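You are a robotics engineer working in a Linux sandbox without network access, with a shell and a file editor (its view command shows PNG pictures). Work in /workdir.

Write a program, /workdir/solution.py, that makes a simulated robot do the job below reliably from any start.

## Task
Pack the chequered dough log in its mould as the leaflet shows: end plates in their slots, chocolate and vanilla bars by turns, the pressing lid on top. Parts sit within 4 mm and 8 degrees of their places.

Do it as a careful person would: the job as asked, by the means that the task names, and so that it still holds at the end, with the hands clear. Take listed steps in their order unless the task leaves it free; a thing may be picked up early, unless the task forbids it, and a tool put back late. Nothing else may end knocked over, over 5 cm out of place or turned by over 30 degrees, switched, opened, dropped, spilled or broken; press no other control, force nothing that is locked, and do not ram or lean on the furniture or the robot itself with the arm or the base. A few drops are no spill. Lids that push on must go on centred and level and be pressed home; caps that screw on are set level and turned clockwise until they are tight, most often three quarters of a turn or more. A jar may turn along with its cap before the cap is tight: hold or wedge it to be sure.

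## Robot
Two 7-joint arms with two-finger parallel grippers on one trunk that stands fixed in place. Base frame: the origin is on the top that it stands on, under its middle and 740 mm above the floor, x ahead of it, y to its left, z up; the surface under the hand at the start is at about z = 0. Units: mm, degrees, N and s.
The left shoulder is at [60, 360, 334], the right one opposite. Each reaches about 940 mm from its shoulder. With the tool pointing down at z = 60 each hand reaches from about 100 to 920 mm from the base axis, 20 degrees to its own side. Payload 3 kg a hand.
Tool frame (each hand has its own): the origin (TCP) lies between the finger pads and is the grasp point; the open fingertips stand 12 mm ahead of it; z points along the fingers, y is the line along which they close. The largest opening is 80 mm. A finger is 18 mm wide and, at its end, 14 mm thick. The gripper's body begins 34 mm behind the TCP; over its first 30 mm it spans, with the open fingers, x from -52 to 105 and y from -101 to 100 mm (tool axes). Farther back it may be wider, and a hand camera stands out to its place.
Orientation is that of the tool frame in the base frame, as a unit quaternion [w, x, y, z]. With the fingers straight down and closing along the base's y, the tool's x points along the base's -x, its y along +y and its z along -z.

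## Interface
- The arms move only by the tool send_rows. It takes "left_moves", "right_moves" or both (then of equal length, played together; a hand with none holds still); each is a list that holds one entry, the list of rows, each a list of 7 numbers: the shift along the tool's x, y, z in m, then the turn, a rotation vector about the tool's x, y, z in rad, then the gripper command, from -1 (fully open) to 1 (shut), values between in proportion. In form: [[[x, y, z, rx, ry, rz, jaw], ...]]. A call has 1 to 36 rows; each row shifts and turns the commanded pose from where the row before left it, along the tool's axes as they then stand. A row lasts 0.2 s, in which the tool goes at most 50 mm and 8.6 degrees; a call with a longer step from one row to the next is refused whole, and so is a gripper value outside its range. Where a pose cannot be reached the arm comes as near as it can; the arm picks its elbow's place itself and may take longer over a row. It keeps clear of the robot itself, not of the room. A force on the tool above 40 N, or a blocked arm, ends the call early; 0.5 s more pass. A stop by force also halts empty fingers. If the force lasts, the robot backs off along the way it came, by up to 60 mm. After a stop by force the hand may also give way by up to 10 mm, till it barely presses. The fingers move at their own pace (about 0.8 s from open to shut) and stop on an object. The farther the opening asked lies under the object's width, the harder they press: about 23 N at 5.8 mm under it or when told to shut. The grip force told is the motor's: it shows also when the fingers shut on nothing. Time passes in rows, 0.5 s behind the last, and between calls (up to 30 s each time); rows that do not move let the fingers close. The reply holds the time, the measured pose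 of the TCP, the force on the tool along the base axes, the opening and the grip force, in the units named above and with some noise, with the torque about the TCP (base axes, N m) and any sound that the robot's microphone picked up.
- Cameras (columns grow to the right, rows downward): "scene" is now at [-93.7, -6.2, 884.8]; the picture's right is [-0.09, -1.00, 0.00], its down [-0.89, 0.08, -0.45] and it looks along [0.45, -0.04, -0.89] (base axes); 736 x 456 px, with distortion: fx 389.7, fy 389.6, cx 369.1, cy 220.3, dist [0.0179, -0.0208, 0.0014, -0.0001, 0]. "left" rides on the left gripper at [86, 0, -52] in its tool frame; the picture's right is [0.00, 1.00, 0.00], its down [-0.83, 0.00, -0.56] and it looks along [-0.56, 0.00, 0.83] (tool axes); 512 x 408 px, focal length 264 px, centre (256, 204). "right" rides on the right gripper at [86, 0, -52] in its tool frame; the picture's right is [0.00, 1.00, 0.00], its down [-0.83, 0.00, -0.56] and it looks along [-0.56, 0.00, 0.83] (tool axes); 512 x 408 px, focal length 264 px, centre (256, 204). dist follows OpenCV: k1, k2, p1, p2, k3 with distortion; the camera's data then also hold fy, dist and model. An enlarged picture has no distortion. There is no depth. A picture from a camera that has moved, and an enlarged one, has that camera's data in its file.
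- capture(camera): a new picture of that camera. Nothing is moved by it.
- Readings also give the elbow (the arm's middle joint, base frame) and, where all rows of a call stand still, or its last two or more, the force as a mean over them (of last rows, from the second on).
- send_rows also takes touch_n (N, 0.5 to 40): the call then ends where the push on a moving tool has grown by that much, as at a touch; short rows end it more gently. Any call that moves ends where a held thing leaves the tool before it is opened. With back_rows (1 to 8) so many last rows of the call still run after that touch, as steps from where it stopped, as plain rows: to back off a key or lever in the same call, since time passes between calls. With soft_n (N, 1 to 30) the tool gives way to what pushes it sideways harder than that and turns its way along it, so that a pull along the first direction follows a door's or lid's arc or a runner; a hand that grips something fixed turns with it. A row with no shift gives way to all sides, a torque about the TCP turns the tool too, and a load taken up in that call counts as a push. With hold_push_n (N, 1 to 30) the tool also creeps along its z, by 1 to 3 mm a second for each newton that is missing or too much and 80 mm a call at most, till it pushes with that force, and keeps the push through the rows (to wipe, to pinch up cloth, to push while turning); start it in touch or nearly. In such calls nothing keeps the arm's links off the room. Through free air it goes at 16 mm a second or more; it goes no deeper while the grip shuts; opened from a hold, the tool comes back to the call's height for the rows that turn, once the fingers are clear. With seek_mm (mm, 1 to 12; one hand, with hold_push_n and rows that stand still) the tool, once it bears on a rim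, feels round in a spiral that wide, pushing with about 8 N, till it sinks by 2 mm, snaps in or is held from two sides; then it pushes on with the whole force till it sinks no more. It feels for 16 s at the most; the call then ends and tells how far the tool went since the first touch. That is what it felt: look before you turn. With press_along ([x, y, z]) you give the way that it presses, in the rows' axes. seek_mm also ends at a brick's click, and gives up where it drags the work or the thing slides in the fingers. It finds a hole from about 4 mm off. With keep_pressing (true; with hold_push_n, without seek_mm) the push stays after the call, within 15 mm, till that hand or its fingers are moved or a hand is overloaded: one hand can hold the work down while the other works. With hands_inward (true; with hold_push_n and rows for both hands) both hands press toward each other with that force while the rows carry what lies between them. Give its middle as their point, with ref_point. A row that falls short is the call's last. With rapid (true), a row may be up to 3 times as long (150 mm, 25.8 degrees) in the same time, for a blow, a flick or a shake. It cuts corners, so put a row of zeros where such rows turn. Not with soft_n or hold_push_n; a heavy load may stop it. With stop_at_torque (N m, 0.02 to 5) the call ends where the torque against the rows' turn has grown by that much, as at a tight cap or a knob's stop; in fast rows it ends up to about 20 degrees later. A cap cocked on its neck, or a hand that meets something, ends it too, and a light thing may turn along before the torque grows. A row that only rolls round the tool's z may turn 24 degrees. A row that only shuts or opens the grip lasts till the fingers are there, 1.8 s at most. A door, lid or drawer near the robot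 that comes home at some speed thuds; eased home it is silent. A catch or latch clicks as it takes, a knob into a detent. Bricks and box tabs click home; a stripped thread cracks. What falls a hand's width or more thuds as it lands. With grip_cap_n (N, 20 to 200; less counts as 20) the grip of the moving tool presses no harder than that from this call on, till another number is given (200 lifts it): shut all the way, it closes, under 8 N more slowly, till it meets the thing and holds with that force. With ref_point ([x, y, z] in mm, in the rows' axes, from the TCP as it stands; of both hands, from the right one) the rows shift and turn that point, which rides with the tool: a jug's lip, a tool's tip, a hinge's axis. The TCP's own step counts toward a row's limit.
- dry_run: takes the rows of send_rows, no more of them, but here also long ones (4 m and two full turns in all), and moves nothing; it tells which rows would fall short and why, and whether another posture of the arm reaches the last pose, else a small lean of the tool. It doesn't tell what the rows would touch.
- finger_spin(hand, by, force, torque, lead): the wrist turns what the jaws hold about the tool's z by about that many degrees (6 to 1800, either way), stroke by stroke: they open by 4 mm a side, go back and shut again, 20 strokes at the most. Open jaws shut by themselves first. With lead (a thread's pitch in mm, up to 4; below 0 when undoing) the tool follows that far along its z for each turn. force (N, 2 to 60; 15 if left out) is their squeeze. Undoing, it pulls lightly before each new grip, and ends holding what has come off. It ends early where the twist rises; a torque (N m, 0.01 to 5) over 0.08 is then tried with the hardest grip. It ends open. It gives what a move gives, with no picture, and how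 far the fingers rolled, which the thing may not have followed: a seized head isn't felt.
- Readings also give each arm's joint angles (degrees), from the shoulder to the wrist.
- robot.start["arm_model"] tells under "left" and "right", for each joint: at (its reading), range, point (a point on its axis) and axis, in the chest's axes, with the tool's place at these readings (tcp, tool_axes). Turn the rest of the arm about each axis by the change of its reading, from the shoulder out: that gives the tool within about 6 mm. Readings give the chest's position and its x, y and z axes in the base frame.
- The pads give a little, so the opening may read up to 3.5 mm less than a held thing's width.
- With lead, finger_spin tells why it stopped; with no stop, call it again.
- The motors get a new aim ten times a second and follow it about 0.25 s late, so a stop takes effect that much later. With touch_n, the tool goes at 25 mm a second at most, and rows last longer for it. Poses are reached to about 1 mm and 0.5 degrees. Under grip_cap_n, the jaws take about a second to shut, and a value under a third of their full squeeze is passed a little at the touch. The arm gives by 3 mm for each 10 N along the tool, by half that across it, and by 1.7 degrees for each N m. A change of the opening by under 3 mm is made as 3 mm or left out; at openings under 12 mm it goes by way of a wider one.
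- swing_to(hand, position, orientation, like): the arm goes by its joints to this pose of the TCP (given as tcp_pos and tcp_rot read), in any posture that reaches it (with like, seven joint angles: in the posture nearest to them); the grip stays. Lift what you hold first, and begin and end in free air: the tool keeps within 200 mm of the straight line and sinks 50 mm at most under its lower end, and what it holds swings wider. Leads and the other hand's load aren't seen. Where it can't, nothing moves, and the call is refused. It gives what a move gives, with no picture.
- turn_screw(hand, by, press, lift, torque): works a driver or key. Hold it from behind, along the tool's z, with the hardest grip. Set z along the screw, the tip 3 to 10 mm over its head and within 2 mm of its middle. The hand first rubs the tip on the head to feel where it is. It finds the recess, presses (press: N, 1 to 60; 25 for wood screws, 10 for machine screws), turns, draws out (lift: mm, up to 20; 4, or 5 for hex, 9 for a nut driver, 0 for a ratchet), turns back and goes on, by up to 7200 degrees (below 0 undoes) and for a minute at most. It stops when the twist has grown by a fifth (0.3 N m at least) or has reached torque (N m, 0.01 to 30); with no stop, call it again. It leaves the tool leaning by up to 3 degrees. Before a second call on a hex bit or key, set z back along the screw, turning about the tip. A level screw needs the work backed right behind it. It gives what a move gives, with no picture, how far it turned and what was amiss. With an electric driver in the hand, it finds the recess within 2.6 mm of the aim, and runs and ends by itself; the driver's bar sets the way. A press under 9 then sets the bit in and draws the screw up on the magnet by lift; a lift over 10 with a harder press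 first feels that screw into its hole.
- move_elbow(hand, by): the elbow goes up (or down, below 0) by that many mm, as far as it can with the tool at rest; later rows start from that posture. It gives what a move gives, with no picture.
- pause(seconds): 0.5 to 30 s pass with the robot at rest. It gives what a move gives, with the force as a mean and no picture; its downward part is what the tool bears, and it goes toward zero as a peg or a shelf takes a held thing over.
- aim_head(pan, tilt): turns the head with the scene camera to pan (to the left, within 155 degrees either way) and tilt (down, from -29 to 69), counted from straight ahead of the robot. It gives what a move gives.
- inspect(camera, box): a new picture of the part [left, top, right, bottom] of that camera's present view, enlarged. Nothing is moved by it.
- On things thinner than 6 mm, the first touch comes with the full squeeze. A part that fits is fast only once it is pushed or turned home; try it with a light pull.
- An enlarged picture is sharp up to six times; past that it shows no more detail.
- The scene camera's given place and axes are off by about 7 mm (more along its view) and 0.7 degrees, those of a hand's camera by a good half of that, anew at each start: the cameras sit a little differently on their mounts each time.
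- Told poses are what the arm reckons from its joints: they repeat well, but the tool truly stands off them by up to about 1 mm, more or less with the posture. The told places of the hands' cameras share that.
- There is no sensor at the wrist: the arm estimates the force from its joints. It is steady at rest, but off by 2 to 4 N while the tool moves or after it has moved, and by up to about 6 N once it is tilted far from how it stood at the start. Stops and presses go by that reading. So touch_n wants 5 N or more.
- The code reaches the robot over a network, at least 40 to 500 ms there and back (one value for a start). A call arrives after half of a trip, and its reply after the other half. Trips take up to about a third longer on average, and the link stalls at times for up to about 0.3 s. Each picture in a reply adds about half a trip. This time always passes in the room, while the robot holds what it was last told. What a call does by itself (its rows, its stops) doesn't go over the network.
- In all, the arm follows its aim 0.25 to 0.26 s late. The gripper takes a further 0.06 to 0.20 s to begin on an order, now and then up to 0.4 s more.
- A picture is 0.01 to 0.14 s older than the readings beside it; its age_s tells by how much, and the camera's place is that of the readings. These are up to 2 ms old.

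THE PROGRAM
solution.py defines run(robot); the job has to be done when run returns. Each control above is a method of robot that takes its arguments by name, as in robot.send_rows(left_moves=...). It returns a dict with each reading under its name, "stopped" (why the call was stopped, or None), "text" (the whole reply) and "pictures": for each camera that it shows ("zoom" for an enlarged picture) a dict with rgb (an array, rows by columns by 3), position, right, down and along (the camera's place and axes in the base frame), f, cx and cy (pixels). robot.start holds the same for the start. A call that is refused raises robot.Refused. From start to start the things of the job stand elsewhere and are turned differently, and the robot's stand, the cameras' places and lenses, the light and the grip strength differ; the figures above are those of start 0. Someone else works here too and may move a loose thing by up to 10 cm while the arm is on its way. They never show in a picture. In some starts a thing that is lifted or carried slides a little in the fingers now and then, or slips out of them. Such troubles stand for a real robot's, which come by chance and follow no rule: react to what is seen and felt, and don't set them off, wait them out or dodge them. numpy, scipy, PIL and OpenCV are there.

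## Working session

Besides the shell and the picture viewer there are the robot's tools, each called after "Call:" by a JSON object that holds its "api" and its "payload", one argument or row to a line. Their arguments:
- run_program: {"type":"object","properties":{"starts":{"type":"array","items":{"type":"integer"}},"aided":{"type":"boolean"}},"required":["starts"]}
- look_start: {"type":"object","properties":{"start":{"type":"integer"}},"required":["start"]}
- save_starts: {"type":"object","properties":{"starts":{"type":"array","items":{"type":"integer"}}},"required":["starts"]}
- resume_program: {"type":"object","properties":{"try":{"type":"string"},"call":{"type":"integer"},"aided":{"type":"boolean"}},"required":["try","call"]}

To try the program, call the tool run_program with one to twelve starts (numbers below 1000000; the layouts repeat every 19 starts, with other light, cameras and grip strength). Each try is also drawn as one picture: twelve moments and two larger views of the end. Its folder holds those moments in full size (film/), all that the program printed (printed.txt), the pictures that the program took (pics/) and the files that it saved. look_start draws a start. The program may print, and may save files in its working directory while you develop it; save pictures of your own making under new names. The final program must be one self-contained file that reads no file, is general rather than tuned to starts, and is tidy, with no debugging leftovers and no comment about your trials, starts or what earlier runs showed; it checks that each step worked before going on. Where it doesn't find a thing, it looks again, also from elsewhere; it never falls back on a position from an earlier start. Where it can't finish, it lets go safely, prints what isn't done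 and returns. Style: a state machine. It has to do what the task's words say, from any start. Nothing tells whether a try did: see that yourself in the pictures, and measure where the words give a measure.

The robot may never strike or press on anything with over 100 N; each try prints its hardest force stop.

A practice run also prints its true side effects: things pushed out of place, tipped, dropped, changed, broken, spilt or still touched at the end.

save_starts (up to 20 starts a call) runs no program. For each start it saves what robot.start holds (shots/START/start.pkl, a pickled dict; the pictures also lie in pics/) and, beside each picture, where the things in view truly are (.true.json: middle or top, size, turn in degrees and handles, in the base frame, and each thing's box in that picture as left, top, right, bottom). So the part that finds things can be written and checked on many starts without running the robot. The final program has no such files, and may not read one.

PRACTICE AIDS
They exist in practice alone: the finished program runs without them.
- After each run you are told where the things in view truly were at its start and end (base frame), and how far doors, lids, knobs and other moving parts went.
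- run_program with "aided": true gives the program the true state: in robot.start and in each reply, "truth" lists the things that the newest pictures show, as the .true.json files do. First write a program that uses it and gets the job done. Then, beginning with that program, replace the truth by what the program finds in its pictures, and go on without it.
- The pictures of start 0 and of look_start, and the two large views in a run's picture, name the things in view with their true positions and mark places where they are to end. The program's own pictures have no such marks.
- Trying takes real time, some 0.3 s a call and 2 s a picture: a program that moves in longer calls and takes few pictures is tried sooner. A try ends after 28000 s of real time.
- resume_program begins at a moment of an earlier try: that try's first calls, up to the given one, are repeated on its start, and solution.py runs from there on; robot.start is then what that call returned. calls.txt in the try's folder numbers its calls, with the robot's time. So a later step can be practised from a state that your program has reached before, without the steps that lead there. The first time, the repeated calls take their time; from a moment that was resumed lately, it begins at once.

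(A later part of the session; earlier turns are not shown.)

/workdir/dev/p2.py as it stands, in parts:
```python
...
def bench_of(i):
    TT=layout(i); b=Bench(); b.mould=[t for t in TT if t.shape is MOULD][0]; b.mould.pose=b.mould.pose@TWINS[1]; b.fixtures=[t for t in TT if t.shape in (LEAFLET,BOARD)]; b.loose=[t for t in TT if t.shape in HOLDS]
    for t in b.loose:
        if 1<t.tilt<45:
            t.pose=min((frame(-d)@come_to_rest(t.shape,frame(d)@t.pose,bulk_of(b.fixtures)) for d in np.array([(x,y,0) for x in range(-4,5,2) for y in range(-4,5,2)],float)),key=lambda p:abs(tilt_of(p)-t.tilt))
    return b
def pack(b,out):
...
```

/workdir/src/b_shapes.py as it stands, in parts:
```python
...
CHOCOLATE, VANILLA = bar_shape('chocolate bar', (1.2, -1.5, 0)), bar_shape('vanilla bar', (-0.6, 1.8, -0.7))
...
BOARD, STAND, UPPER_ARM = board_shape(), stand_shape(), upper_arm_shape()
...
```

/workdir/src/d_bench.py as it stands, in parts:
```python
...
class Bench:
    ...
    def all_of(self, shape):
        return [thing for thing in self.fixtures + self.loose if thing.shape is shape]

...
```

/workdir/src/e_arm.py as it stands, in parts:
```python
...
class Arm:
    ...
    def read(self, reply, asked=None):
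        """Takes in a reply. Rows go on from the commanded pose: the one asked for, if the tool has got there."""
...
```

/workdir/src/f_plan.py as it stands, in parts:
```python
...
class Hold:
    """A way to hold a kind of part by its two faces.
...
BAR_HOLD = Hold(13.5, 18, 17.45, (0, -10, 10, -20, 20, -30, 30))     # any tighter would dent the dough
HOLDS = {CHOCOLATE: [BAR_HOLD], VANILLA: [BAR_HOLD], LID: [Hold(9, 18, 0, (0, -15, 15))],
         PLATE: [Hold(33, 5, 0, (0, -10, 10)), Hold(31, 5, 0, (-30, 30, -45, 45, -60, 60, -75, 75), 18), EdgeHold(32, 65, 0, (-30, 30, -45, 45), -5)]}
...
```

```bash
cd /workdir; grep -l "Drag" runs/*/log.txt; for f in $(grep -l "Drag" runs/*/log.txt); do echo $f; grep -A22 "plan .*Drag" $f | grep "plan \|STOPPED\|w 17\." | cut -c1-170 | head -12; done
```

```text
runs/024_start12/log.txt
runs/024_start16/log.txt
runs/024_start2/log.txt
runs/027_start14/log.txt
runs/027_start15/log.txt
runs/027_start2/log.txt
runs/027_start3/log.txt
runs/028_start14/log.txt
runs/028_start15/log.txt
runs/028_start2/log.txt
runs/028_start3/log.txt
runs/030_start2/log.txt
runs/032_start59/log.txt
runs/032_start67/log.txt
runs/032_start68/log.txt
runs/033_start64/log.txt
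runs/033_start68/log.txt
runs/033_start70/log.txt
runs/033_start75/log.txt
runs/024_start12/log.txt
   plan left [ 258.  -209.3   18.9] cost 7 Drag [ 341.7 -264.1   18.9   -1.7   18.9  145.2] 0 -20 35.0
   #295 l to [ 297.1 -233.8   33.4] off [0.2 0.4 0.1] [ 0.2 -0.   0.2] F [-1.4, 1.3, -0.1] w 17.2 1.4
   #296 l to [ 379.9 -290.1   36.4] off [ 0.1 -0.2  0.4] [-0.1  0.  -0. ] F [-1.3, 2.4, 0.8] w 17.2 1.0
   plan left [ 225.  -420.3   17.9] cost 13 Drag [ 299.4 -353.5   17.9   -4.    -9.9   41.3] 180 -20 35.0
   #378 l to [ 256.5 -389.1   39.5] off [ 0.2  0.3 -0.1] [ 0.  -0.1  0.1] F [0.6, -2.2, -0.2] w 17.4 1.8
   #379 l to [ 333.8 -322.2   36.4] off [0.5 0.2 0.6] [-0.1 -0.1 -0.1] F [-0.5, -0.7, 0.3] w 17.2 1.2
   plan right [202.1 202.2   9. ] cost 3 Drag [252.6 102.1   9.    0.   -0.1 101.2] 0 0 35.0
   #440 r to [187.2 158.7  22.6] off [-0.6  0.4  0.2] [0.1 0.1 0.1] F [0.0, -0.7, 0.4] w 17.2 1.2
   #441 r to [261.7  56.8  35.5] off [ 0.4  0.3 -0.6] [-0.   0.2  0. ] F [1.1, -0.3, 1.4] w 17.0 0.1
runs/024_start16/log.txt
   plan left [ 214.3 -364.4   16.7] cost 13 Drag [ 279.4 -288.5   16.7   -6.5  -10.2   48.7] 180 -20 35.0
   #349 l to [ 242.3 -328.9   36.9] off [ 0.1  0.2 -0.1] [ 0.1 -0.1  0.1] F [-0.5, -0.7, 1.0] w 17.8 2.2
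   #350 l to [ 310.2 -253.1   36.5] off [ 0.2 -0.6  0.5] [-0.3 -0.2 -0.4] F [0.8, -0.2, 3.6] w 17.4 1.1
   plan right [245.8 352.5  19. ] cost 33 Drag [335.8 285.7  19.   -0.1   0.  127.9] 0 -30 35.0
   #395 r to [252.8 306.   33.9] off [0.  0.2 0.3] [ 0.1  0.  -0.1] F [-1.2, 0.6, 1.8] w 17.6 1.6
   #396 r to [364.8 248.4  37. ] off [-0.   0.6 -0. ] [ 0.  -0.2  0.2] F [-0.3, -0.2, 1.3] w 17.4 1.0
runs/024_start2/log.txt
   plan right [269.3 113.6   9. ] cost 6 Drag [237.5  56.5   9.    0.   -0.   33.5] 0 0 35.0
   #248 r to [222.5 110.1  22.5] off [ 0.2  0.3 -0.1] [-0.4 -0.1 -0. ] F [-0.8, -1.2, 1.1] w 17.4 0.8
   #249 r to [198.8  30.1  25.5] off [0.  0.1 0. ] [0.1 0.  0.2] F [-2.5, 0.2, 3.7] w 17.4 1.1
   plan right [ 222.1 -422.8    9. ] cost 37 Drag [ 252.  -414.5    9.     0.    -0.   120.7] 180 30 35.0
   #480 r to [ 221.5 -468.2   24. ] off [ 0.3 -0.5  0.1] [ 0.  -0.1  0.2] F [-2.0, -1.4, 1.1] w 17.4 0.5
   #481 r to [ 274.3 -453.5   36.9] off [-0.   0.  -0.1] [-0.1  0.3 -0.1] F [-0.8, 0.1, 2.1] w 17.1 0.1
   plan right [ 230.4 -441.6    9.1] cost 16 Drag [ 341.8 -429.     9.1   -0.2   -0.   170.9] 0 -30 35.0
   #552 r to [ 266.  -471.    24.6] off [ 0.5 -0.1 -0.1] [0.1 0.  0.4] F [-0.7, -0.9, 2.3] w 17.7 1.7
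   #553 r to [ 387.1 -440.8   29.7] off [-0.5  0.2  0.2] [-0.2 -0.3  0. ] F [-2.2, 0.8, 1.0] w 17.4 0.5
runs/027_start14/log.txt
   plan left [409.9 186.8  19. ] cost 4 Drag [404.3 137.1  19.   -0.    0.   83.6] 180 -10 35.0
   #119 l to [404.8 139.6  33.1] off [ 0.1 -0.3  0.2] [-0.   0.3 -0.1] F [-0.3, 0.0, 0.5] w 17.3 2.2
   #120 l to [399.2  90.1  36. ] off [ 0.4 -0.2  0.7] [ 0.   0.2 -0.1] F [-0.1, -1.3, 0.5] w 17.3 1.0
   plan right [404.5 135.7  19. ] cost 2 Drag [433.4 124.4  19.    0.   -0.   53.6] 0 0 35.0
   #137 r to [410.6 181.   32.6] off [ 0.1 -0.2  0.1] [ 0.2 -0.1 -0.1] F [-1.2, 1.4, 0.5] w 17.6 2.7
   #138 r to [461.5 160.9  35.5] off [0.5 0.6 2.2] [ 0.1 -0.2  0.2] F [-1.4, 0.5, 4.0] w 17.3 1.0
   plan left [433.5 125.3  19. ] cost 1 Drag [452.8 101.   19.    0.    0.   23.5] 0 0 35.0
   #161 l to [461.  163.   32.6] off [-0.3  0.1  0.3] [-0.2  0.1 -0. ] F [1.1, -0.6, 0.6] w 17.6 1.6
   plan right [311.4 197.7  19. ] cost 2 Drag [305.9 148.   19.   -0.1   0.   83.6] 0 0 35.0
   #179 r to [306.3 151.5  32.5] off [-0.1  0.7  0. ] [ 0.2 -0.3 -0. ] F [0.5, -0.2, -1.0] w 17.3 1.4
   STOPPED send_rows stopped in row 10 (right hand): the force on the tool changed by as much as was asked; the commanded pose now lies on the row's line, as far along as
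   plan right [301.  107.5  19. ] cost 2 Drag [270.2 103.4  19.   -0.   -0.  112.5] 0 0 35.0
runs/027_start15/log.txt
   plan right [373.6 435.1  19. ] cost 4 Drag [359.4 387.1  19.    0.    0.   73.5] 0 -10 35.0
   #124 r to [360.7 388.6  32.9] off [-0.3 -0.1  0.2] [ 0.  -0.1 -0. ] F [0.1, -1.7, -0.3] w 17.8 1.7
   #125 r to [346.7 340.7  36. ] off [-0.2  0.1  0.8] [-0.1 -0.1 -0. ] F [-0.4, -1.2, -0.8] w 17.3 0.8
   plan right [370.2 422.   19. ] cost 4 Drag [356.3 374.   19.   -0.    0.   73.8] 180 10 35.0
   #154 r to [357.2 378.1  33. ] off [-0.5 -0.4  0.1] [-0.2  0.1  0.1] F [-0.9, -1.5, -0.3] w 17.8 1.6
   #155 r to [343.4 330.3  36. ] off [-0.2  0.6  0.4] [ 0.2  0.  -0. ] F [-0.8, -1.5, -0.5] w 17.5 1.2
   plan right [366.2 410.2  19. ] cost 2 Drag [352.2 362.2  19.   -0.    0.   73.7] 0 0 35.0
   #202 r to [354.  366.5  32.6] off [0.2 0.1 0.2] [ 0.2 -0.1 -0.1] F [-1.0, -0.1, -0.3] w 17.8 1.6
   STOPPED send_rows stopped in row 10 (right hand): the force on the tool changed by as much as was asked; the commanded pose now lies on the row's line, as far along as
   #203 r to [340.  318.4  35.5] off [-0.1 -0.   4. ] [-0.1 -0.1 -0.1] F [-0.3, -1.4, -0.6] w 17.0 0.1
   plan right [352.5 360.8  19. ] cost 4 Drag [379.  344.7  19.   -0.    0.   43.7] 0 -10 35.0
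   #218 r to [412.8 376.4  36. ] off [ 0.   0.4 -0.5] [-0.  -0.2  0.1] F [-1.4, -2.2, -1.3] w 17.0 0.0
runs/027_start2/log.txt
   plan right [269.4 115.1   9. ] cost 2 Drag [219.4 112.5   9.    0.1  -0.    2.9] 0 0 35.0
   #128 r to [222.4 110.   22.5] off [ 0.6 -0.1  0.3] [-0.1 -0.4  0.1] F [-2.1, -0.1, 0.9] w 17.7 2.1
   plan right [217.6 112.3   9. ] cost 2 Drag [227.2  82.8   9.    0.   -0.   33. ] 0 0 35.0
   #152 r to [170.1 106.2  22.5] off [-0.  -0.3  0.3] [-0.   0.2 -0.1] F [-0.9, -0.9, 2.0] w 17.4 0.9
   STOPPED send_rows stopped in row 11 (right hand): the force on the tool changed by as much as was asked; the commanded pose now lies on the row's line, as far along as
   #153 r to [187.6  54.4  25.5] off [0.  0.1 2.8] [ 0.  -0.1  0.3] F [-2.2, 0.9, 0.9] w 17.4 1.1
   plan right [304.3 244.1  19. ] cost 2 Drag [309.2 194.4  19.   -0.    0.   95.7] 0 0 35.0
   #220 r to [307.8 198.3  32.5] off [ 0.3 -0.1 -0. ] [-0.   0.3 -0. ] F [-2.5, 0.7, 2.0] w 17.4 1.1
   STOPPED send_rows stopped in row 10 (right hand): the force on the tool changed by as much as was asked; the commanded pose now lies on the row's line, as far along as
   #221 r to [312.9 148.6  35.5] off [-0.3 -0.1  2.7] [ 0.  -0.2 -0. ] F [-0.4, -1.1, 3.3] w 17.1 0.3
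   plan right [224.7  81.7  10.5] cost 2 Drag [182.8  54.4  10.5   8.7   2.4  33.1] 180 0 35.0
   #290 r to [188.3  54.3  23.5] off [ 0.1 -0.1 -0.1] [0.1 0.  0. ] F [-1.8, 0.5, 0.9] w 17.4 1.7
runs/027_start3/log.txt
   plan right [296.2 143.8  19. ] cost 2 Drag [290.3  94.2  19.    0.    0.   83.2] 0 0 35.0
   #127 r to [291.8  94.5  32.7] off [0.5 0.1 0.3] [ 0.1 -0.1  0.1] F [0.2, 0.7, 3.0] w 17.5 0.9
   STOPPED send_rows stopped in row 10 (right hand): the force on the tool changed by as much as was asked; the commanded pose now lies on the row's line, as far along as
   plan right [290.9  91.   19. ] cost 2 Drag [284.1  41.5  19.   -0.    0.1  82.2] 0 0 35.0
   #141 r to [285.   44.4  32.4] off [-0.2 -0.3 -0.2] [ 0.1 -0.1 -0.1] F [0.0, 0.4, 1.8] w 17.7 1.1
   plan right [284.8  41.2  19. ] cost 1 Drag [256.2  53.3  19.   -0.1   0.   52.1] 0 0 35.0
   #156 r to [278.7  -4.9  32.4] off [-0.3  0.2 -0.1] [ 0.1 -0.1 -0.1] F [0.0, 0.2, 3.0] w 17.5 1.2
   #157 r to [228.2  16.2  35.5] off [0.2 0.  0.4] [ 0.1  0.  -0. ] F [0.1, 0.2, 2.5] w 17.1 0.6
   plan right [257.5  53.3  19. ] cost 2 Drag [285.5  39.8  19.   -0.    0.   79.3] 0 0 35.0
   #171 r to [227.2  17.5  32.7] off [-0.3  0.   0.3] [-0.2 -0.1  0.3] F [-0.3, 0.8, 2.3] w 17.3 1.4
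   plan right [249.3  48.9  18.9] cost 2 Drag [276.8  34.4  18.9  -0.   -0.   47.2] 180 0 35.0
   #206 r to [255.1  78.2  22.6] off [-0.1  0.2  0. ] [ 0.  -0.3 -0.2] F [0.6, -0.4, 1.7] w 17.9 2.2
runs/028_start14/log.txt
   plan right [ 252.1 -425.9   17.9] cost 29 Drag [ 305.1 -412.    17.9   10.6   -3.7  131.9] 180 30 35.0
   #338 r to [ 243.1 -472.4   27.1] off [ 0.2 -0.1  0.2] [-0.  0. -0.] F [-2.5, -0.8, -0.9] w 17.3 1.6
   #339 r to [ 336.9 -445.8   36.9] off [-0.6 -0.1 -0.3] [ 0.2 -0.1  0.1] F [-0.5, -1.2, 0.9] w 17.3 0.3
   plan right [255.5 284.3  19. ] cost 14 Drag [332.7 237.7  19.   -0.    0.1   2. ] 180 -20 35.0
   #409 r to [280.4 322.9  33.7] off [ 0.  -0.4 -1. ] [-0.1 -0.  -0.1] F [1.7, 2.4, 0.4] w 17.3 1.6
   #410 r to [378.5 239.6  36.5] off [-0.  -0.4  0.1] [ 0.  -0.3 -0. ] F [3.2, -1.5, 3.1] w 17.3 1.2
runs/028_start15/log.txt
   plan right [243.8 400.   19.2] cost 9 Drag [301.8 318.6  19.2  -0.2  -0.2 125.5] 0 -20 35.0
   #370 r to [270.5 362.7  33.2] off [0.1 0.  0. ] [-0.1 -0.   0. ] F [-0.4, -0.9, -1.3] w 17.5 1.5
   #371 r to [328.6 281.2  36.5] off [ 0.1 -0.1  0.1] [-0.1  0.3  0. ] F [-0.7, -0.9, 0.3] w 17.3 1.1
runs/028_start2/log.txt
   plan left [ 212.9 -182.     9. ] cost 9 Drag [ 225.1 -128.     9.     0.    -0.   -40.2] 180 -20 35.0
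   #169 l to [ 168.6 -194.1   23.8] off [-0.4  0.   0.4] [-0.  -0.   0.1] F [-1.0, 0.9, 1.8] w 17.7 1.5
   #170 l to [190.  -98.5  26.5] off [-0.4 -0.6 -0.3] [-0.2  0.1 -0.1] F [1.3, -0.9, 2.3] w 17.1 0.0
   plan left [ 208.3 -182.3    9. ] cost 9 Drag [ 228.6 -120.3    9.     0.     0.    44.5] 180 20 35.0
   plan left [ 207.9 -182.9    9.1] cost 13 Push [182.5 -86.2   9.1  -0.    0.   14.7] 90 [ 0. 12.  0.] 4.5
   plan right [268.6 116.4   9. ] cost 4 Drag [218.9 111.4   9.    0.   -0.1   5.8] 0 0 35.0
   #257 r to [222.2 110.2  22.4] off [-0.6  0.1  0. ] [ 0.  -0.4  0. ] F [-0.8, -0.8, 1.4] w 17.7 2.3
   STOPPED send_rows stopped in row 10 (right hand): the force on the tool changed by as much as was asked; the commanded pose now lies on the row's line, as far along as
   #258 r to [172.2 106.6  25.5] off [-0.1  0.2  3.7] [-0.   0.1  0. ] F [-1.6, -0.7, 1.6] w 17.1 0.2
   plan right [ 218.3 -462.3    9.2] cost 36 Drag [ 267.8 -437.4    9.2   -0.5   -1.1  144.2] 180 20 35.0
runs/028_start3/log.txt
   plan right [204.5 248.    9. ] cost 20 Drag [258.4 149.7   9.   -0.1   0.  103.2] 0 -20 35.0
   #479 r to [190.7 201.6  23.7] off [0.3 0.  0.2] [ 0.  -0.   0.1] F [-1.0, 0.3, 2.4] w 17.7 1.7
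runs/030_start2/log.txt
   plan right [ 221.7 -421.3    9. ] cost 35 Drag [ 251.6 -413.2    9.     0.    -0.   120.1] 180 30 35.0
   #60 r to [ 221.4 -468.    20.7] off [-0.3  0.1  0.5] [ 0.  -0.3 -0. ] F [-1.8, -0.5, 2.2] w 17.4 1.2
   #61 r to [ 274.4 -453.7   33.4] off [-0.2  0.3 -0.1] [-0.1  0.2 -0.1] F [-0.7, -0.5, 0.6] w 17.1 0.0
runs/032_start59/log.txt
   plan right [269.9 114.    9. ] cost 3 Drag [220.2 108.6   9.    0.   -0.    6.2] 0 (0, 0) 35.0
   #249 r to [223.4 109.3  20.5] off [ 0.1 -0.3  0.3] [ 0.2 -0.1  0.2] F [-1.0, 1.0, 0.3] w 17.6 1.4
   #250 r to [173.5 105.8  23.5] off [-0.4  0.4  0.4] [-0.3 -0.   0.3] F [-1.3, 0.5, -1.8] w 17.2 0.8
   plan right [ 219.4 -423.3    9. ] cost 35 Drag [ 309.5 -425.3    9.    -0.     0.   145.7] 180 (15, 30) 35.0
   STOPPED send_rows stopped in row 1 (right hand): the held thing left the tool; the commanded pose is now the measured one
   #414 r to [ 225.3 -468.1   25.5] off [-0.5 -0.1  0.4] [-0.1  0.2  0.1] F [0.0, -0.5, -0.8] w 17.2 1.6
runs/032_start67/log.txt
   plan left [241.  -95.9   9. ] cost 2 Drag [246.2 -65.3   9.   -0.   -0.  -24.7] 0 (0, 0) 35.0
   #328 l to [ 195.1 -100.4   20.4] off [-0.1  0.7 -0.2] [-0.2 -0.1 -0.1] F [-0.7, -0.9, 1.4] w 17.5 0.9
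   #329 l to [204.4 -46.2  23.5] off [0.5 0.1 0.7] [ 0.2 -0.   0. ] F [-1.6, -1.1, 2.8] w 17.3 1.0
   plan left [437.  208.7  19. ] cost 4 Drag [ 444.4  238.9   19.    -0.1    0.  -178.8] 180 (0, 15) 35.0
   #372 l to [476.2 187.3  31.3] off [ 0.3 -0.  -0.1] [-0.2 -0.1  0. ] F [-0.3, 1.2, 1.1] w 17.3 1.4
   #373 l to [489.1 240.7  34.2] off [ 0.3 -0.3  0.5] [ 0.2 -0.1 -0.1] F [1.9, 1.8, 0.8] w 17.3 1.5
runs/032_start68/log.txt
   plan right [223.3 264.6   9. ] cost 24 Drag [289.2 173.9   9.    0.   -0.  110.5] 180 (-15, 30) 35.0
   plan right [224.  264.4   9. ] cost 39 Drag [289.7 173.5   9.   -0.   -0.  110.3] 180 (-15, 30) 35.0
   plan right [224.4 265.   13.1] cost 44 Drag [292.1 175.7  13.1   2.8  -5.1 111.5] 180 (-15, 15) 35.0
   plan left [223.3 264.4   9. ] cost 35 Drag [271.7 220.6   9.    0.   -0.  110.5] 180 (-15, 45) 35.0
   plan right [223.2 264.5   9. ] cost 54 Drag [289.2 173.8   9.    0.   -0.  110.5] 180 (-15, 30) 35.0
   plan right [224.9 265.6   9. ] cost 46 Drag [349.3 213.5   9.   -0.   -0.1 135.9] 0 (-15, -30) 35.0
   plan right [223.4 264.4   9. ] cost 49 Drag [271.9 220.5   9.    0.   -0.  110.5] 180 (-15, 45) 35.0
   plan left [223.1 264.2   9. ] cost 50 Drag [271.5 220.3   9.    0.   -0.  110.4] 180 (-15, 45) 35.0
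   plan right [223.6 263.7   9. ] cost 69 Drag [289.1 172.7   9.   -0.   -0.1 110.2] 180 (-15, 30) 35.0
   plan right [223.4 264.3   9. ] cost 61 Drag [347.4 211.4   9.    0.   -0.  135.5] 0 (-15, -30) 35.0
   plan right [223.4 264.6   9. ] cost 64 Drag [271.8 220.7   9.    0.   -0.  110.5] 180 (-15, 45) 35.0
   plan left [223.2 264.6   9. ] cost 65 Drag [271.6 220.7   9.    0.   -0.  110.5] 180 (-15, 45) 35.0
runs/033_start64/log.txt
   plan right [513.6 262.8   9. ] cost 11 Drag [486.6 278.1   9.    0.   -0.   45.5] 180 (-15, 0) 35.0
   #295 r to [497.8 218.   23.9] off [ 0.3 -0.3  0.3] [-0.1  0.1  0.1] F [-0.4, 0.9, 1.2] w 17.7 1.0
   STOPPED send_rows stopped in row 1 (right hand): the held thing left the tool; the commanded pose is now the measured one
   #296 r to [450.9 246.8  36.9] off [ 46.8 -28.5  -1.5] [ 0.1  0.1 30.1] F [0.3, -0.9, -1.0] w 17.4 1.0
   plan left [532.1 248.7   9. ] cost 21 Drag [496.9 213.2   9.    0.    0.   45.2] 0 (-15, 30) 35.0
   plan left [516.4 261.2   9. ] cost 16 Drag [489.8 277.2   9.   -0.    0.   44. ] 180 (-15, -15) 35.0
   #330 l to [500.6 216.8  24.7] off [-0.2  0.3  0.1] [-0.  0.  0.] F [-1.1, -0.8, 1.5] w 17.8 1.5
   STOPPED send_rows stopped in row 1 (left hand): the held thing left the tool; the commanded pose is now the measured one
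   #331 l to [454.6 246.6  37.6] off [ 46.3 -29.9  -1.9] [-0.   0.1 30.1] F [-1.4, -1.3, -0.8] w 17.4 0.8
   plan right [268.5 395.7  19. ] cost 39 Drag [321.6 357.7  19.    0.   -0.  117.1] 0 (15, -15) 35.0
   #351 r to [268.3 349.6  34.6] off [ 0.4 -0.2 -0.2] [ 0.1 -0.1 -0. ] F [0.0, 0.4, 1.0] w 17.3 1.0
   #352 r to [344.  317.9  37.6] off [-0.3  0.4  0.4] [-0.1  0.2 -0. ] F [-0.6, 1.4, 1.5] w 17.1 0.5
runs/033_start68/log.txt
   plan right [224.1 264.9   9. ] cost 24 Drag [289.8 174.1   9.   -0.   -0.  110.4] 180 (-15, 30) 35.0
   #397 r to [213.5 219.5  25.5] off [ 0.2 -0.5  0.4] [ 0.1  0.2 -0. ] F [0.4, 0.8, 2.7] w 17.5 1.4
   STOPPED send_rows stopped in row 1 (right hand): the held thing left the tool; the commanded pose is now the measured one
   #398 r to [303.9 130.2  38.3] off [-89.7  89.5  -0.1] [  0.1   0.2 -30. ] F [0.4, 1.0, 0.7] w 17.1 0.8
   plan right [223.7 264.3   9. ] cost 39 Drag [290.1 173.9   9.   -0.   -0.2 110.8] 180 (-15, 30) 35.0
   #413 r to [212.8 219.5  25.3] off [ 0.6 -0.4  0.1] [-0.1 -0.  -0. ] F [-0.3, 1.1, 3.8] w 17.5 1.7
   STOPPED send_rows stopped in row 1 (right hand): the held thing left the tool; the commanded pose is now the measured one
   #414 r to [302.1 129.3  38.3] off [-89.2  90.7  -2.2] [ -0.2  -0.2 -30. ] F [0.1, 1.5, 1.8] w 17.1 0.6
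   plan right [229.5 262.7   9. ] cost 40 Drag [296.7 172.9   9.   -0.   -0.  111.3] 180 (-15, 15) 35.0
   #440 r to [220.2 217.   24.5] off [ 0.1 -0.  -0. ] [0.1 0.1 0. ] F [1.1, -0.4, 1.7] w 17.5 1.9
   STOPPED send_rows stopped in row 1 (right hand): the held thing left the tool; the commanded pose is now the measured one
   #441 r to [312.9 129.9  37.6] off [-92.6  87.1  -8.9] [  0.1   0.1 -29.9] F [0.9, 0.2, 0.5] w 17.1 0.5
runs/033_start70/log.txt
   plan left [300.6 -98.1  18.3] cost 5 Drag [ 274.1 -113.7   18.3   -0.1   14.4  104.3] 0 (0, -15) 35.0
   #324 l to [ 334.  -128.    37.5] off [-0.5  0.2  0.4] [-0.2 -0.1  0. ] F [2.3, 0.5, 2.3] w 17.2 1.3
   #325 l to [ 287.3 -158.6   34.2] off [ 0.5 -0.5 -0.2] [0.2 0.  0.1] F [1.6, 0.7, 3.1] w 17.6 2.0
   plan left [ 254.3 -325.1   17.4] cost 8 Drag [ 337.7 -219.4   17.4  -12.6   17.9 -149. ] 0 (0, 15) 35.0
   plan left [ 254.3 -325.1   17.4] cost 12 Drag [ 337.7 -219.4   17.4  -12.6   17.9 -149. ] 0 (15, 0) 35.0
   #425 l to [ 297.  -346.6   26.6] off [ 0.1 -0.2  0. ] [-0.1  0.  -0.1] F [0.4, -0.2, 0.6] w 17.2 1.1
   plan left [ 247.  -344.1    9. ] cost 2 Drag [ 316.9 -228.8    9.     0.     0.  -142.6] 0 (0, 0) 35.0
   #442 l to [ 289.9 -358.2   20.5] off [ 0.3 -0.4 -0.3] [-0.2  0.1 -0. ] F [1.5, -0.4, 2.0] w 17.2 1.4
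   STOPPED send_rows stopped in row 18 (left hand): the force on the tool changed by as much as was asked; the commanded pose now lies on the row's line, as far along as 
   #443 l to [ 352.8 -201.    33.5] off [ 1.2 -0.8  4.5] [ 0.1  0.1 -0.3] F [0.8, 0.0, 1.8] w 17.2 0.2
runs/033_start75/log.txt
   plan right [204.8 239.8   9. ] cost 21 Drag [288.  164.7   9.   -0.   -0.  122.4] 180 (-15, 15) 35.0
   #377 r to [203.4 193.   24.5] off [-0.3 -0.1  0.2] [0.1 0.2 0. ] F [-1.5, 0.2, 1.7] w 17.5 1.0
   STOPPED send_rows stopped in row 1 (right hand): the held thing left the tool; the commanded pose is now the measured one
   #378 r to [310.  123.5  37.6] off [-107.    69.6   -8.8] [  0.1   0.2 -30. ] F [-1.6, 0.2, 0.5] w 17.3 0.7
   plan right [204.5 239.7   9. ] cost 20 Drag [261.3 207.4   9.    0.   -0.  123. ] 0 (-15, -15) 35.0
   #427 r to [205.1 192.4  24.6] off [-0.2  0.1  0.3] [ 0.1 -0.1 -0. ] F [0.0, -1.1, 2.0] w 17.6 2.5
   STOPPED send_rows stopped in row 1 (right hand): the held thing left the tool; the commanded pose is now the measured one
   #428 r to [284.9 165.2  37.6] off [-80.   27.2  -8.5] [  0.1  -0.1 -30. ] F [-0.1, -0.8, -0.3] w 17.2 1.2
   plan left [206.8 238.5   9. ] cost 24 Drag [263.6 206.3   9.    0.1   0.  123. ] 180 (-15, 45) 35.0
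   STOPPED send_rows stopped in row 1 (left hand): the held thing left the tool; the commanded pose is now the measured one
   #446 l to [204.4 192.5  26.1] off [ 0.1 -0.5  0. ] [-0.2 -0.2 -0.1] F [3.2, -1.2, 1.9] w 17.5 1.0
   #447 l to [284.3 166.   39. ] off [-0.5  0.   0. ] [0.1 0.2 0.2] F [3.0, 0.3, 0.5] w 17.1 0.0
```

```bash
cd /workdir; cat dev/p2.py dev/only.py dev/common.py dev/ed.py; ls dev shots | head -120
```

```text
exec(open('/workdir/dev/common.py').read())
np.set_printoptions(precision=0)
class Rb: start=pickle.load(open('shots/0/start.pkl','rb'))
arms=[Arm(Rb,h) for h in('right','left')]
def bench_of(i):
    TT=layout(i); b=Bench(); b.mould=[t for t in TT if t.shape is MOULD][0]; b.mould.pose=b.mould.pose@TWINS[1]; b.fixtures=[t for t in TT if t.shape in (LEAFLET,BOARD)]; b.loose=[t for t in TT if t.shape in HOLDS]
    for t in b.loose:
        if 1<t.tilt<45:
            t.pose=min((frame(-d)@come_to_rest(t.shape,frame(d)@t.pose,bulk_of(b.fixtures)) for d in np.array([(x,y,0) for x in range(-4,5,2) for y in range(-4,5,2)],float)),key=lambda p:abs(tilt_of(p)-t.tilt))
    return b
def pack(b,out):
    for pl in b.open_places():
        S=b.aim(pl)
        for k in range(4):
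            p=best_plan(b,arms,b.all_of(pl.shape),S)
            if p and p.cost<45: break
            t0=time.time(); n=best_nudge(b,arms,b.all_of(pl.shape),S,p.cost if p else np.inf)
            if not n: break
            end=slide(n.part,n.track(),b.bulk(n.part),13 if isinstance(n,Drag) else 3)
            out.append(f'{type(n).__name__}({n.part.pose[:2,3]}>{end[:2,3]} {n.arm.name[0]}{n.cost:.0f} s{getattr(n,"swing","")} y{n.yaw} l{n.lean} was {p and round(p.cost)} {time.time()-t0:.0f}s)'); n.part.pose=end
        if p is None:
            out.append('NONE'+str([t.pose[:2,3] for t in b.all_of(pl.shape)])); b.loose.remove(b.all_of(pl.shape)[0])
        else:
            ob=b.bulk(p.part); d=p.drop(ob); g=p.pick_gap(ob)
            out.append(f'{p.arm.name[0]}{p.cost:.0f}'+(f'p{tilt_of(p.grip):.0f}' if tilt_of(p.grip)>1 else '')+(f'd{d:.1f}' if d>9.5 else '')+(f'g{g:.0f}' if g<5 else '')+(f'o{p.opening}' if p.opening!=p.hold.loose else '')); b.take(p.part)
        pl.sits=pl.pose
if __name__=='__main__':
  for i in map(int,sys.argv[1:]):
    b=bench_of(i); out=[]; t0=time.time(); nb=len(b.all_of(BOARD)); pack(b,out)
    print(i,f'b{nb}',round(time.time()-t0),*out,flush=True)

_choose = Job.choose
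def choose(self):
    b = self.bench
    if len(b.places) > 1 and not b.shortfall():
        t = min((q for q in b.loose if q.shape in SQUEEZED), key=lambda q: min(np.linalg.norm((q.pose[:3, 3] - a.shoulder)[:2]) for a in self.arms))
        b.fixtures += [q for q in b.loose if q is not t and q.shape not in SQUEEZED or q.shape is not t.shape]
        b.loose = [t]; b.places = [b.places[2]]; b.places[0].shape = t.shape
        Bench.all_of = lambda s, shape: [q for q in (s.loose if shape in HOLDS else s.fixtures) if q.shape is shape]
        b.fixtures += [q for q in ALL if q is not t and q not in b.fixtures]
    return _choose(self)
ALL = []
def choose2(self):
    if len(self.bench.places) > 1: ALL[:] = self.bench.loose
    return choose(self)
choose2.__name__ = 'choose'; Job.choose = choose2
import pickle,json,time,sys,glob,os
for f in sorted(glob.glob('/workdir/src/[a-f]_*.py')): exec(compile(open(f).read(),f,'exec'))
np.set_printoptions(precision=2,suppress=True,linewidth=200)
class Cam:
    def __init__(s): s.fix=np.eye(4); s.corrected=False
KIND={'chocolate dough bar':CHOCOLATE,'vanilla dough bar':VANILLA,'end plate':PLATE,'pressing lid':LID,'log mould':MOULD,'leaflet':LEAFLET,'dough bar board':BOARD,'mould parts board':BOARD}
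def true_things(T):
    out=[]
    for t in T:
        if t['name'] not in KIND: continue
        s=KIND[t['name']]; P=flat(*t['centre'],t['yaw'])
        if s in (MOULD,BOARD): P[2,3]=0
        if s is LEAFLET: P=at_height(P,0)@flat(0,-93.5,0)
        th=Thing(s,P); th.tilt=t.get('tilt',0); out.append(th)
    return out
def draw(view,things,others=(),scale=1,colour=(0,255,0)):
    im=np.clip(view.rgb-8,0,255).astype('u1')[:,:,::-1].copy()
    if scale!=1: im=cv2.resize(im,None,fx=scale,fy=scale,interpolation=cv2.INTER_CUBIC)
    for t in things:
        P,N,off,c,g=view.match(t,[o for o in list(things)+list(others) if o is not t],1.0)
        at=view.pixels(carry(inverse(view.pose),P))[0]
        good=(c>FAINT)&(np.abs(off)<.3+.6*g)
        for q,k in zip((at+.5)*scale-.5,good): cv2.circle(im,(int(q[0]*16),int(q[1]*16)),16,colour if k else (0,0,255),-1,cv2.LINE_AA,shift=4)
    return im
def six(T): return np.array([*T[:3,3],*turn_vector(T[:3,:3])])
def sheet(ims,n,name='/workdir/dev/a.png'):
    H=max(i.shape[0] for i in ims); W=max(i.shape[1] for i in ims)
    out=np.zeros((H*((len(ims)+n-1)//n),W*n,3),np.uint8)
    for k,i in enumerate(ims): out[k//n*H:k//n*H+i.shape[0],k%n*W:k%n*W+i.shape[1]]=i
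    cv2.imwrite(name,out)
def load_pic(run,n):
    f=glob.glob(f'{run}/pics/{n:03d}_zoom.json')[0]; p=json.load(open(f)); p['rgb']=cv2.imread(f[:-4]+'png')[:,:,::-1]; return p
def load_view(run,ns,fix=np.eye(4)):
    c=Cam(); c.fix=fix; return View(c,[load_pic(run,n) for n in ns])
def load_fits(run):
    run=glob.glob(f'/workdir/runs/{run}*')[0]; F=pickle.load(open(run+'/fits.pkl','rb'))
    calls=[l.split() for l in open(run+'/calls.txt') if l[0].isdigit()]
    nums=sorted(int(os.path.basename(f)[:-10]) for f in glob.glob(run+'/pics/*_zoom.json'))
    ins=[int(c[0]) for c in calls if c[3]=='inspect']
    return run,F,dict(zip(ins,nums))
SH={s.name:s for s in(CHOCOLATE,VANILLA,PLATE,LID,MOULD,LEAFLET,BOARD,STAND)}
def others_of(L): return [Thing(SH.get(n) or hand_shape(17),P) for n,P in L]

def layout(n):
    out=[]
    for k in (n%19,n%19+19):
        for cam in('scene','left','right'):
            for t in true_things(json.load(open(f'/workdir/shots/{k}/pics/000_{cam}.true.json'))['things']):
                if all(o.shape is not t.shape or apart(o.pose,t.pose)[0]>10 for o in out) and abs(t.pose[1,3])<700: out.append(t)
    return out

def use(name): exec(open(f'/workdir/dev/{name}.py').read().split('\nif __name__')[0],globals())
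def sub(f,a,b):
    f='/workdir/'+f; s=open(f).read(); assert s.count(a)==1,(f,s.count(a),a); open(f,'w').write(s.replace(a,b))
dev:
a.png
b.png
b1.py
b2.py
b3.py
b4.py
b5.py
c1.py
cases.pkl
common.py
debug.py
drop.py
e1.py
e10.py
e11.py
e2.py
e3.py
e4.py
e5.py
e6.py
e7.py
e8.py
e9.py
ed.py
fit_ml0.png
fit_ml1.png
fit_ml2.png
fit_ml3.png
fit_ml4.png
fit_mr0.png
fit_mr1.png
fit_mr2.png
fit_mr3.png
fit_mr4.png
fit_mr5.png
fit_mr6.png
h0.py
h1.py
h2.py
h3.py
h4.py
k1.py
keep.py
kin.py
l1.py
l2.py
lg.sh
lib0.py
lp.sh
m0.png
m1.png
m2.png
meas.py
meas2.py
only.py
p1.py
p10.py
p2.out
p2.py
p2a.out
p2b.out
p3.py
p4.py
p5.py
p6.py
p7.py
p8.py
p8_0.out
p9.py
q1.py
q2.py
r1.py
rect.py
refit.py
s0.py
s1.py
s2.py
s3.py
s4.py
src_021
survey.py
t1.py
tile.py
top.py
u0.py
u1.py
u1_0.pkl
u1_1.pkl
u2.py
u3.py
v1.py
v2.py
vs.py
w0.py
w1.py
w1_0.pkl
w1_1.pkl
w2.py
w2_0.pkl
w2_1.pkl
w3.py
w4.py
w5.py

shots:
0
1
10
11
12
13
14
15
16
17
18
19
2
20
```

```bash
cd /workdir; export OMP_NUM_THREADS=1 OPENBLAS_NUM_THREADS=1; (timeout 570 python dev/p2.py 0 1 2 3 4 5 6 7 8 9 > dev/p2a.out 2>&1 &  timeout 570 python dev/p2.py 11 18 10 12 13 14 15 16 17 > dev/p2b.out 2>&1; wait); cat dev/p2a.out dev/p2b.out
```

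```text
0 b2 36 r7 r16 l12 l11 r14 Drag([292. -94.]>[ 290. -125.] l2 s30 y0 l(0, 0) was 66 10s) l6 r16 Drag([ 271. -226.]>[ 281. -197.] l2 s-30 y180 l(0, 0) was None 8s) l11 l20o32 Drag([ 259. -312.]>[ 262. -212.] l15 s0 y180 l(15, 0) was None 12s) l11 r40g2o32 r3
1 b2 4 r3 r12 l4 l14 l11 l14 r13 l16p10d10.0 r11 r28p30d11.5 r29p30d11.0 r3
2 b2 43 r3 r14 l2 l14 r14 l11 Push([270. 112.]>[273.  72.] r10 s y0 l[0. 0. 0.] was None 9s) r9 l17p10d10.0 Push([384. 270.]>[394. 171.] r5 s y-90 l[0. 0. 0.] was None 8s) l3 Drag([ 222. -423.]>[ 312. -426.] r34 s55 y0 l(-15, 30) was None 20s) r28p30d11.5 r14 r17
3 b2 17 r4 r16 l2 l17 l14 l22 r11 r39p20d10.8 l21g5o32 r31p30d11.5 Drag([204. 248.]>[259. 150.] r16 s30 y180 l(0, -15) was None 11s) r11 r8
4 b2 3 r3 r9 l2 l10 l14 l8 r10 l13 r17 l28p10d10.0 r15 r24g4o32
5 b2 4 r2 r7 l6 l12 r12 l8 l18 l13 r11 l15 r16 r13o32
6 b2 3 r3 r14 l8 l13 l13 l10 r14 l16 r12 r35p30d11.5 r14 r8
7 b2 34 r6 r7 l11 r15 r21 l7 l26 l12 Drag([512. 263.]>[485. 278.] r11 s-30 y0 l(15, 0) was None 9s) l2 l13 Drag([267. 396.]>[320. 358.] r41 s30 y180 l(-15, -15) was None 20s) r15 r4
8 b2 4 r4 r19 l2 l14 l6 l11 l15 l37p20d10.8g5 r9 l31p20d10.8 r13 r4
9 b2 5 r11 l10 l7 l8 r15 l23p20 r15 l33g3o23 r21p10 l13 r31 r7
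11 b2 18 r4 r19 l1 l12 l10 l10 l13 l34p20d10.8 r9 l15 Drag([224. 264.]>[289. 173.] r24 s30 y180 l(-15, 30) was None 15s) r10 r3
18 b2 16 r3 r11 l8 l11 l6 l11 l15 l16 r9 r32p30d11.5 Drag([205. 240.]>[289. 166.] r23 s30 y0 l(15, 15) was None 11s) r10 r5
10 b2 18 r3 r8 l9 l12 r13 l10 r16 l16 r13 Drag([243. -96.]>[248. -65.] l2 s-30 y0 l(0, 0) was None 4s) l9 Drag([438. 210.]>[460. 232.] l4 s-30 y0 l(0, 0) was 47 6s) l6 Push([401. -96.]>[496. -63.] l3 s y90 l[0. 0. 0.] was None 4s) r6
12 b2 38 r3 r16 l13 l19 l7 l11 r11 l35g3o32 r10 Drag([ 224. -420.]>[ 298. -353.] l8 s0 y0 l(0, -15) was None 19s) l15 Drag([249. 284.]>[296. 182.] r27 s30 y0 l(15, 0) was None 14s) r10 r2
13 b2 24 r6 r9 l6 l12 l13 l9 r19 Drag([ 301. -101.]>[ 274. -116.] l5 s-30 y0 l(0, -15) was 53 9s) l11 r11 Drag([ 254. -327.]>[ 338. -222.] l9 s55 y180 l(0, 15) was 55 10s) l13 r31p20d10.8 r4
14 b2 34 r3 r16 l11 l12 l13 l10 r12 l16 l23g4o32 Drag([ 255. -426.]>[ 375. -487.] r27 s55 y0 l(-15, 15) was None 18s) r22p10d10.0 Drag([256. 284.]>[333. 238.] r9 s-55 y0 l(0, 0) was None 11s) r13 r18p15
15 b2 58 r9 r16 r10 l14 l31 l9 l39p10d10.0g3o32 l33p30d12.5 Drag([244. 401.]>[355. 383.] r7 s30 y180 l(0, 0) was None 16s) r20 l34p10d10.0g2 Push([191. 244.]>[172. 177.] r19 s y-90 l[-12.  -0.  -0.] was None 31s) r36p20d10.8o32 Push([394. -67.]>[ 411. -103.] l16 s y0 l[ 0. 25.  0.] was None 4s) r3
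16 b2 27 r3 r14 l8 l13 r14 l10 r15 l37g2o32 l37p20g2o32 Drag([ 216. -363.]>[ 282. -288.] l7 s0 y180 l(0, -15) was None 12s) l13 Drag([247. 354.]>[337. 287.] r23 s30 y180 l(0, 45) was None 11s) r14 r2
17 b2 2 r3 r9 l4 l10 l9 l7 r16 l13 r19 l15 r26 r2
```

```bash
cd /workdir; cat > dev/p11.py <<'E'
exec(open('/workdir/dev/p2.py').read().split("if __name__")[0])
H=Hold(float(sys.argv[1]),18,17.45,BAR_HOLD.pitches)
for s in (CHOCOLATE,VANILLA): HOLDS[s].append(H)
for i in map(int,sys.argv[2:]):
    b=bench_of(i); out=[]; t0=time.time(); nb=len(b.all_of(BOARD)); pack(b,out)
    print(i,f'b{nb}',round(time.time()-t0),*out,flush=True)
E
export OMP_NUM_THREADS=1 OPENBLAS_NUM_THREADS=1; (timeout 570 python dev/p11.py 15.3 0 2 3 7 11 18 > dev/p2a.out 2>&1 &  timeout 570 python dev/p11.py 15.3 10 12 13 14 15 16 > dev/p2b.out 2>&1; wait); cat dev/p2a.out dev/p2b.out
```

```text
0 b2 40 r7 r16 l12 l11 r14 Drag([292. -94.]>[ 290. -125.] l2 s30 y0 l(0, 0) was 65 8s) l6 r16 Drag([ 271. -226.]>[ 281. -197.] l2 s-30 y180 l(0, 0) was None 8s) l11 l20o32 Drag([ 259. -312.]>[ 262. -212.] l15 s0 y180 l(15, 0) was None 13s) l11 l43g2o32 r3
2 b2 33 r3 r14 l2 l14 r14 l11 r26g2 l17p10d10.0 Push([384. 270.]>[394. 171.] r5 s y-90 l[0. 0. 0.] was None 7s) l3 Drag([ 222. -423.]>[ 312. -426.] r34 s55 y0 l(-15, 30) was None 19s) r30p20 r14 r17
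3 b2 21 r4 r16 l2 l17 l13 l22 r11 r34p20 l21g5o32 r30p30d9.7 Drag([204. 248.]>[259. 150.] r16 s30 y180 l(0, -15) was None 10s) r11 r8
7 b2 36 r6 r7 l11 r15 r21 l7 l26 l12 Drag([512. 263.]>[485. 278.] r11 s-30 y0 l(15, 0) was None 8s) l2 l13 Drag([267. 396.]>[320. 358.] r41 s30 y180 l(-15, -15) was None 19s) r15 r4
11 b2 21 r4 r19 l1 l12 l10 l10 l13 l33p20 r9 l15 Drag([224. 264.]>[289. 173.] r24 s30 y180 l(-15, 30) was None 16s) r10 r3
18 b2 21 r3 r11 l8 l11 l6 l11 l15 l16 r9 r31p30d9.7 Drag([205. 240.]>[289. 166.] r23 s30 y0 l(15, 15) was None 13s) r10 r5
10 b2 12 r3 r8 l9 l12 r13 l10 r16 l16 r13 l25g2 Drag([438. 210.]>[460. 232.] l4 s-30 y0 l(0, 0) was 47 3s) l6 Push([401. -96.]>[496. -63.] l3 s y90 l[0. 0. 0.] was None 2s) r6
12 b2 40 r3 r16 l13 l19 l7 l11 r11 l35g3o32 r10 Drag([ 224. -420.]>[ 298. -353.] l8 s0 y0 l(0, -15) was None 18s) l15 Drag([249. 284.]>[296. 182.] r27 s30 y0 l(15, 0) was None 17s) r10 r2
13 b2 22 r6 r9 l6 l12 l13 l9 r19 Drag([ 301. -101.]>[ 274. -116.] l5 s-30 y0 l(0, -15) was 53 7s) l11 r11 Drag([ 254. -327.]>[ 338. -222.] l9 s55 y180 l(0, 15) was 54 8s) l13 r30p20 r4
14 b2 34 r3 r16 l11 l12 l13 l10 r12 l16 l29g2o32 Drag([ 255. -426.]>[ 375. -487.] r27 s55 y0 l(-15, 15) was None 17s) r21p10 Drag([256. 284.]>[333. 238.] r9 s-55 y0 l(0, 0) was None 10s) r13 r18p15
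15 b2 67 r9 r16 r10 l14 l31 l9 l36p10g4o32 l29p10g3 Drag([244. 401.]>[355. 383.] r7 s30 y180 l(0, 0) was None 16s) r20 l30p30d11.0 Push([191. 244.]>[172. 177.] r19 s y-90 l[-12.  -0.  -0.] was None 37s) r36p20d10.8o32 Push([394. -67.]>[ 411. -103.] l16 s y0 l[ 0. 25.  0.] was None 4s) r3
16 b2 45 r3 r14 l8 l13 r14 l10 r15 l37g2o32 l37p20g2o32 Drag([ 216. -363.]>[ 282. -288.] l7 s0 y180 l(0, -15) was None 21s) l13 Drag([247. 354.]>[337. 287.] r23 s30 y180 l(0, 45) was None 15s) r14 r2
```

```bash
cd /workdir; cat dev/top.py | head -30; cat dev/p9.py | head -30; ls runs | tail -8; ls runs/033_start68 | head
```

```text
exec(open('/workdir/dev/common.py').read())
ims=[]
for i in map(int,sys.argv[1:]):
    T=json.load(open(f'shots/{i}/pics/000_scene.true.json'))['things']
    im=np.full((560,1000,3),255,np.uint8); px=lambda P:np.stack([500-P[...,1]*.95,(640-P[...,0])*.95],-1)
    for t in sorted(T,key=lambda t:t['centre'][2]):
        c=np.array([[a*t['size'][0]/2,b*t['size'][1]/2,0] for a,b in((1,1),(1,-1),(-1,-1),(-1,1))])
        P=carry(flat(*t['centre'],t['yaw']),c)
        cv2.polylines(im,[px(P).astype(np.int32)],True,(0,0,0) if 'board' not in t['name'] else (180,180,180),1,cv2.LINE_AA)
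        if t['tilt']%90: cv2.putText(im,f"t{t['tilt']} z{t['centre'][2]:.0f}",tuple(px(np.array(t['centre'])).astype(int)),0,.5,(0,0,255),1)
    for th in true_things(T):
        if th.shape is MOULD:
            for c in th.bulk.corners.reshape(-1,8,3)[1:]: cv2.polylines(im,[cv2.convexHull(px(c).astype(np.int32))],True,(0,120,200),1)
    for y in(360,-360): cv2.circle(im,tuple(px(np.array([60,y])).astype(int)),80,(0,0,0),1); cv2.circle(im,tuple(px(np.array([60,y])).astype(int)),300,(200,200,255),1)
    cv2.putText(im,str(i),(10,30),0,1,(255,0,0),2); ims.append(im)
sheet(ims,2)
exec(open('/workdir/dev/common.py').read()); use('p8')
def case2(xy=None):
    b=bench_of(2); t=[q for q in b.all_of(VANILLA) if q.pose[1,3]<-400][0]
    for pl in b.places[:9]:
        b.take([q for q in b.all_of(pl.shape) if q is not t][0]); pl.sits=pl.pose
    if xy: t.pose[:2,3]=xy
    return b,t,b.places[9]
if __name__=='__main__':
  for xy in (None,(218.3,-462.3)):
    b,t,pl=case2(xy); S=b.aim(pl); print(best_plan(b,arms,[t],S))
    for cramped,end,part,manners in sorted(nudges(b,arms,t),key=lambda o:o[0]):
        t0=time.time(); n=best_manner(b,arms,t,manners)
        s=f'{cramped:.0f} {end[:3,3]} {yaw_of(end):.0f} '
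        if n:
            start,t.pose=t.pose,end; p=best_plan(b,arms,[t],S); t.pose=start
            s+=f'{type(n).__name__} {n.arm.name} {n.cost:.0f} lean {n.lean} yaw {n.yaw} -> {p and round(p.cost)}'
        print(s,f'{time.time()-t0:.1f}s',flush=True)
032_start70
032_start74
033_start61
033_start62
033_start64
033_start68
033_start70
033_start75
calls.txt
film
film.png
fits.pkl
log.txt
pics
printed.txt
solution.py
v009.jpg
v014.jpg
```

```bash
cd /workdir; python dev/top.py 0 2 7 11 12 14 18 15; ls runs/033_start68/ | tr '\n' ' ' | cut -c1-1500
```

```text
calls.txt film film.png fits.pkl log.txt pics printed.txt solution.py v009.jpg v014.jpg v025.jpg v037.jpg v044.jpg v054.jpg v062.jpg v065.jpg v072.jpg v075.jpg v077.jpg v086.jpg v093.jpg v096.jpg v103.jpg v106.jpg v115.jpg v124.jpg v127.jpg v134.jpg v137.jpg v139.jpg v148.jpg v156.jpg v159.jpg v166.jpg v169.jpg v178.jpg v186.jpg v189.jpg v196.jpg v199.jpg v208.jpg v216.jpg v219.jpg v222.jpg v232.jpg v238.jpg v241.jpg v248.jpg v251.jpg v260.jpg v269.jpg v272.jpg v279.jpg v282.jpg v291.jpg v301.jpg v304.jpg v311.jpg v314.jpg v323.jpg v329.jpg v332.jpg v339.jpg v342.jpg v351.jpg v358.jpg v361.jpg v368.jpg v371.jpg v380.jpg v390.jpg v393.jpg v402.jpg v406.jpg v409.jpg v418.jpg v427.jpg v433.jpg v436.jpg v445.jpg v455.jpg v458.jpg v467.jpg v475.jpg v480.jpg v483.jpg v492.jpg v500.jpg v506.jpg v509.jpg v518.jpg v522.jpg v525.jpg v534.jpg v542.jpg v547.jpg v550.jpg v559.jpg v567.jpg v570.jpg v579.jpg v588.jpg v591.jpg v600.jpg v604.jpg v613.jpg v616.jpg v625.jpg v633.jpg v640.jpg v650.jpg v658.jpg v661.jpg v670.jpg v675.jpg v678.jpg v685.jpg v688.jpg v697.jpg v705.jpg v708.jpg v715.jpg v718.jpg v727.jpg 
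```

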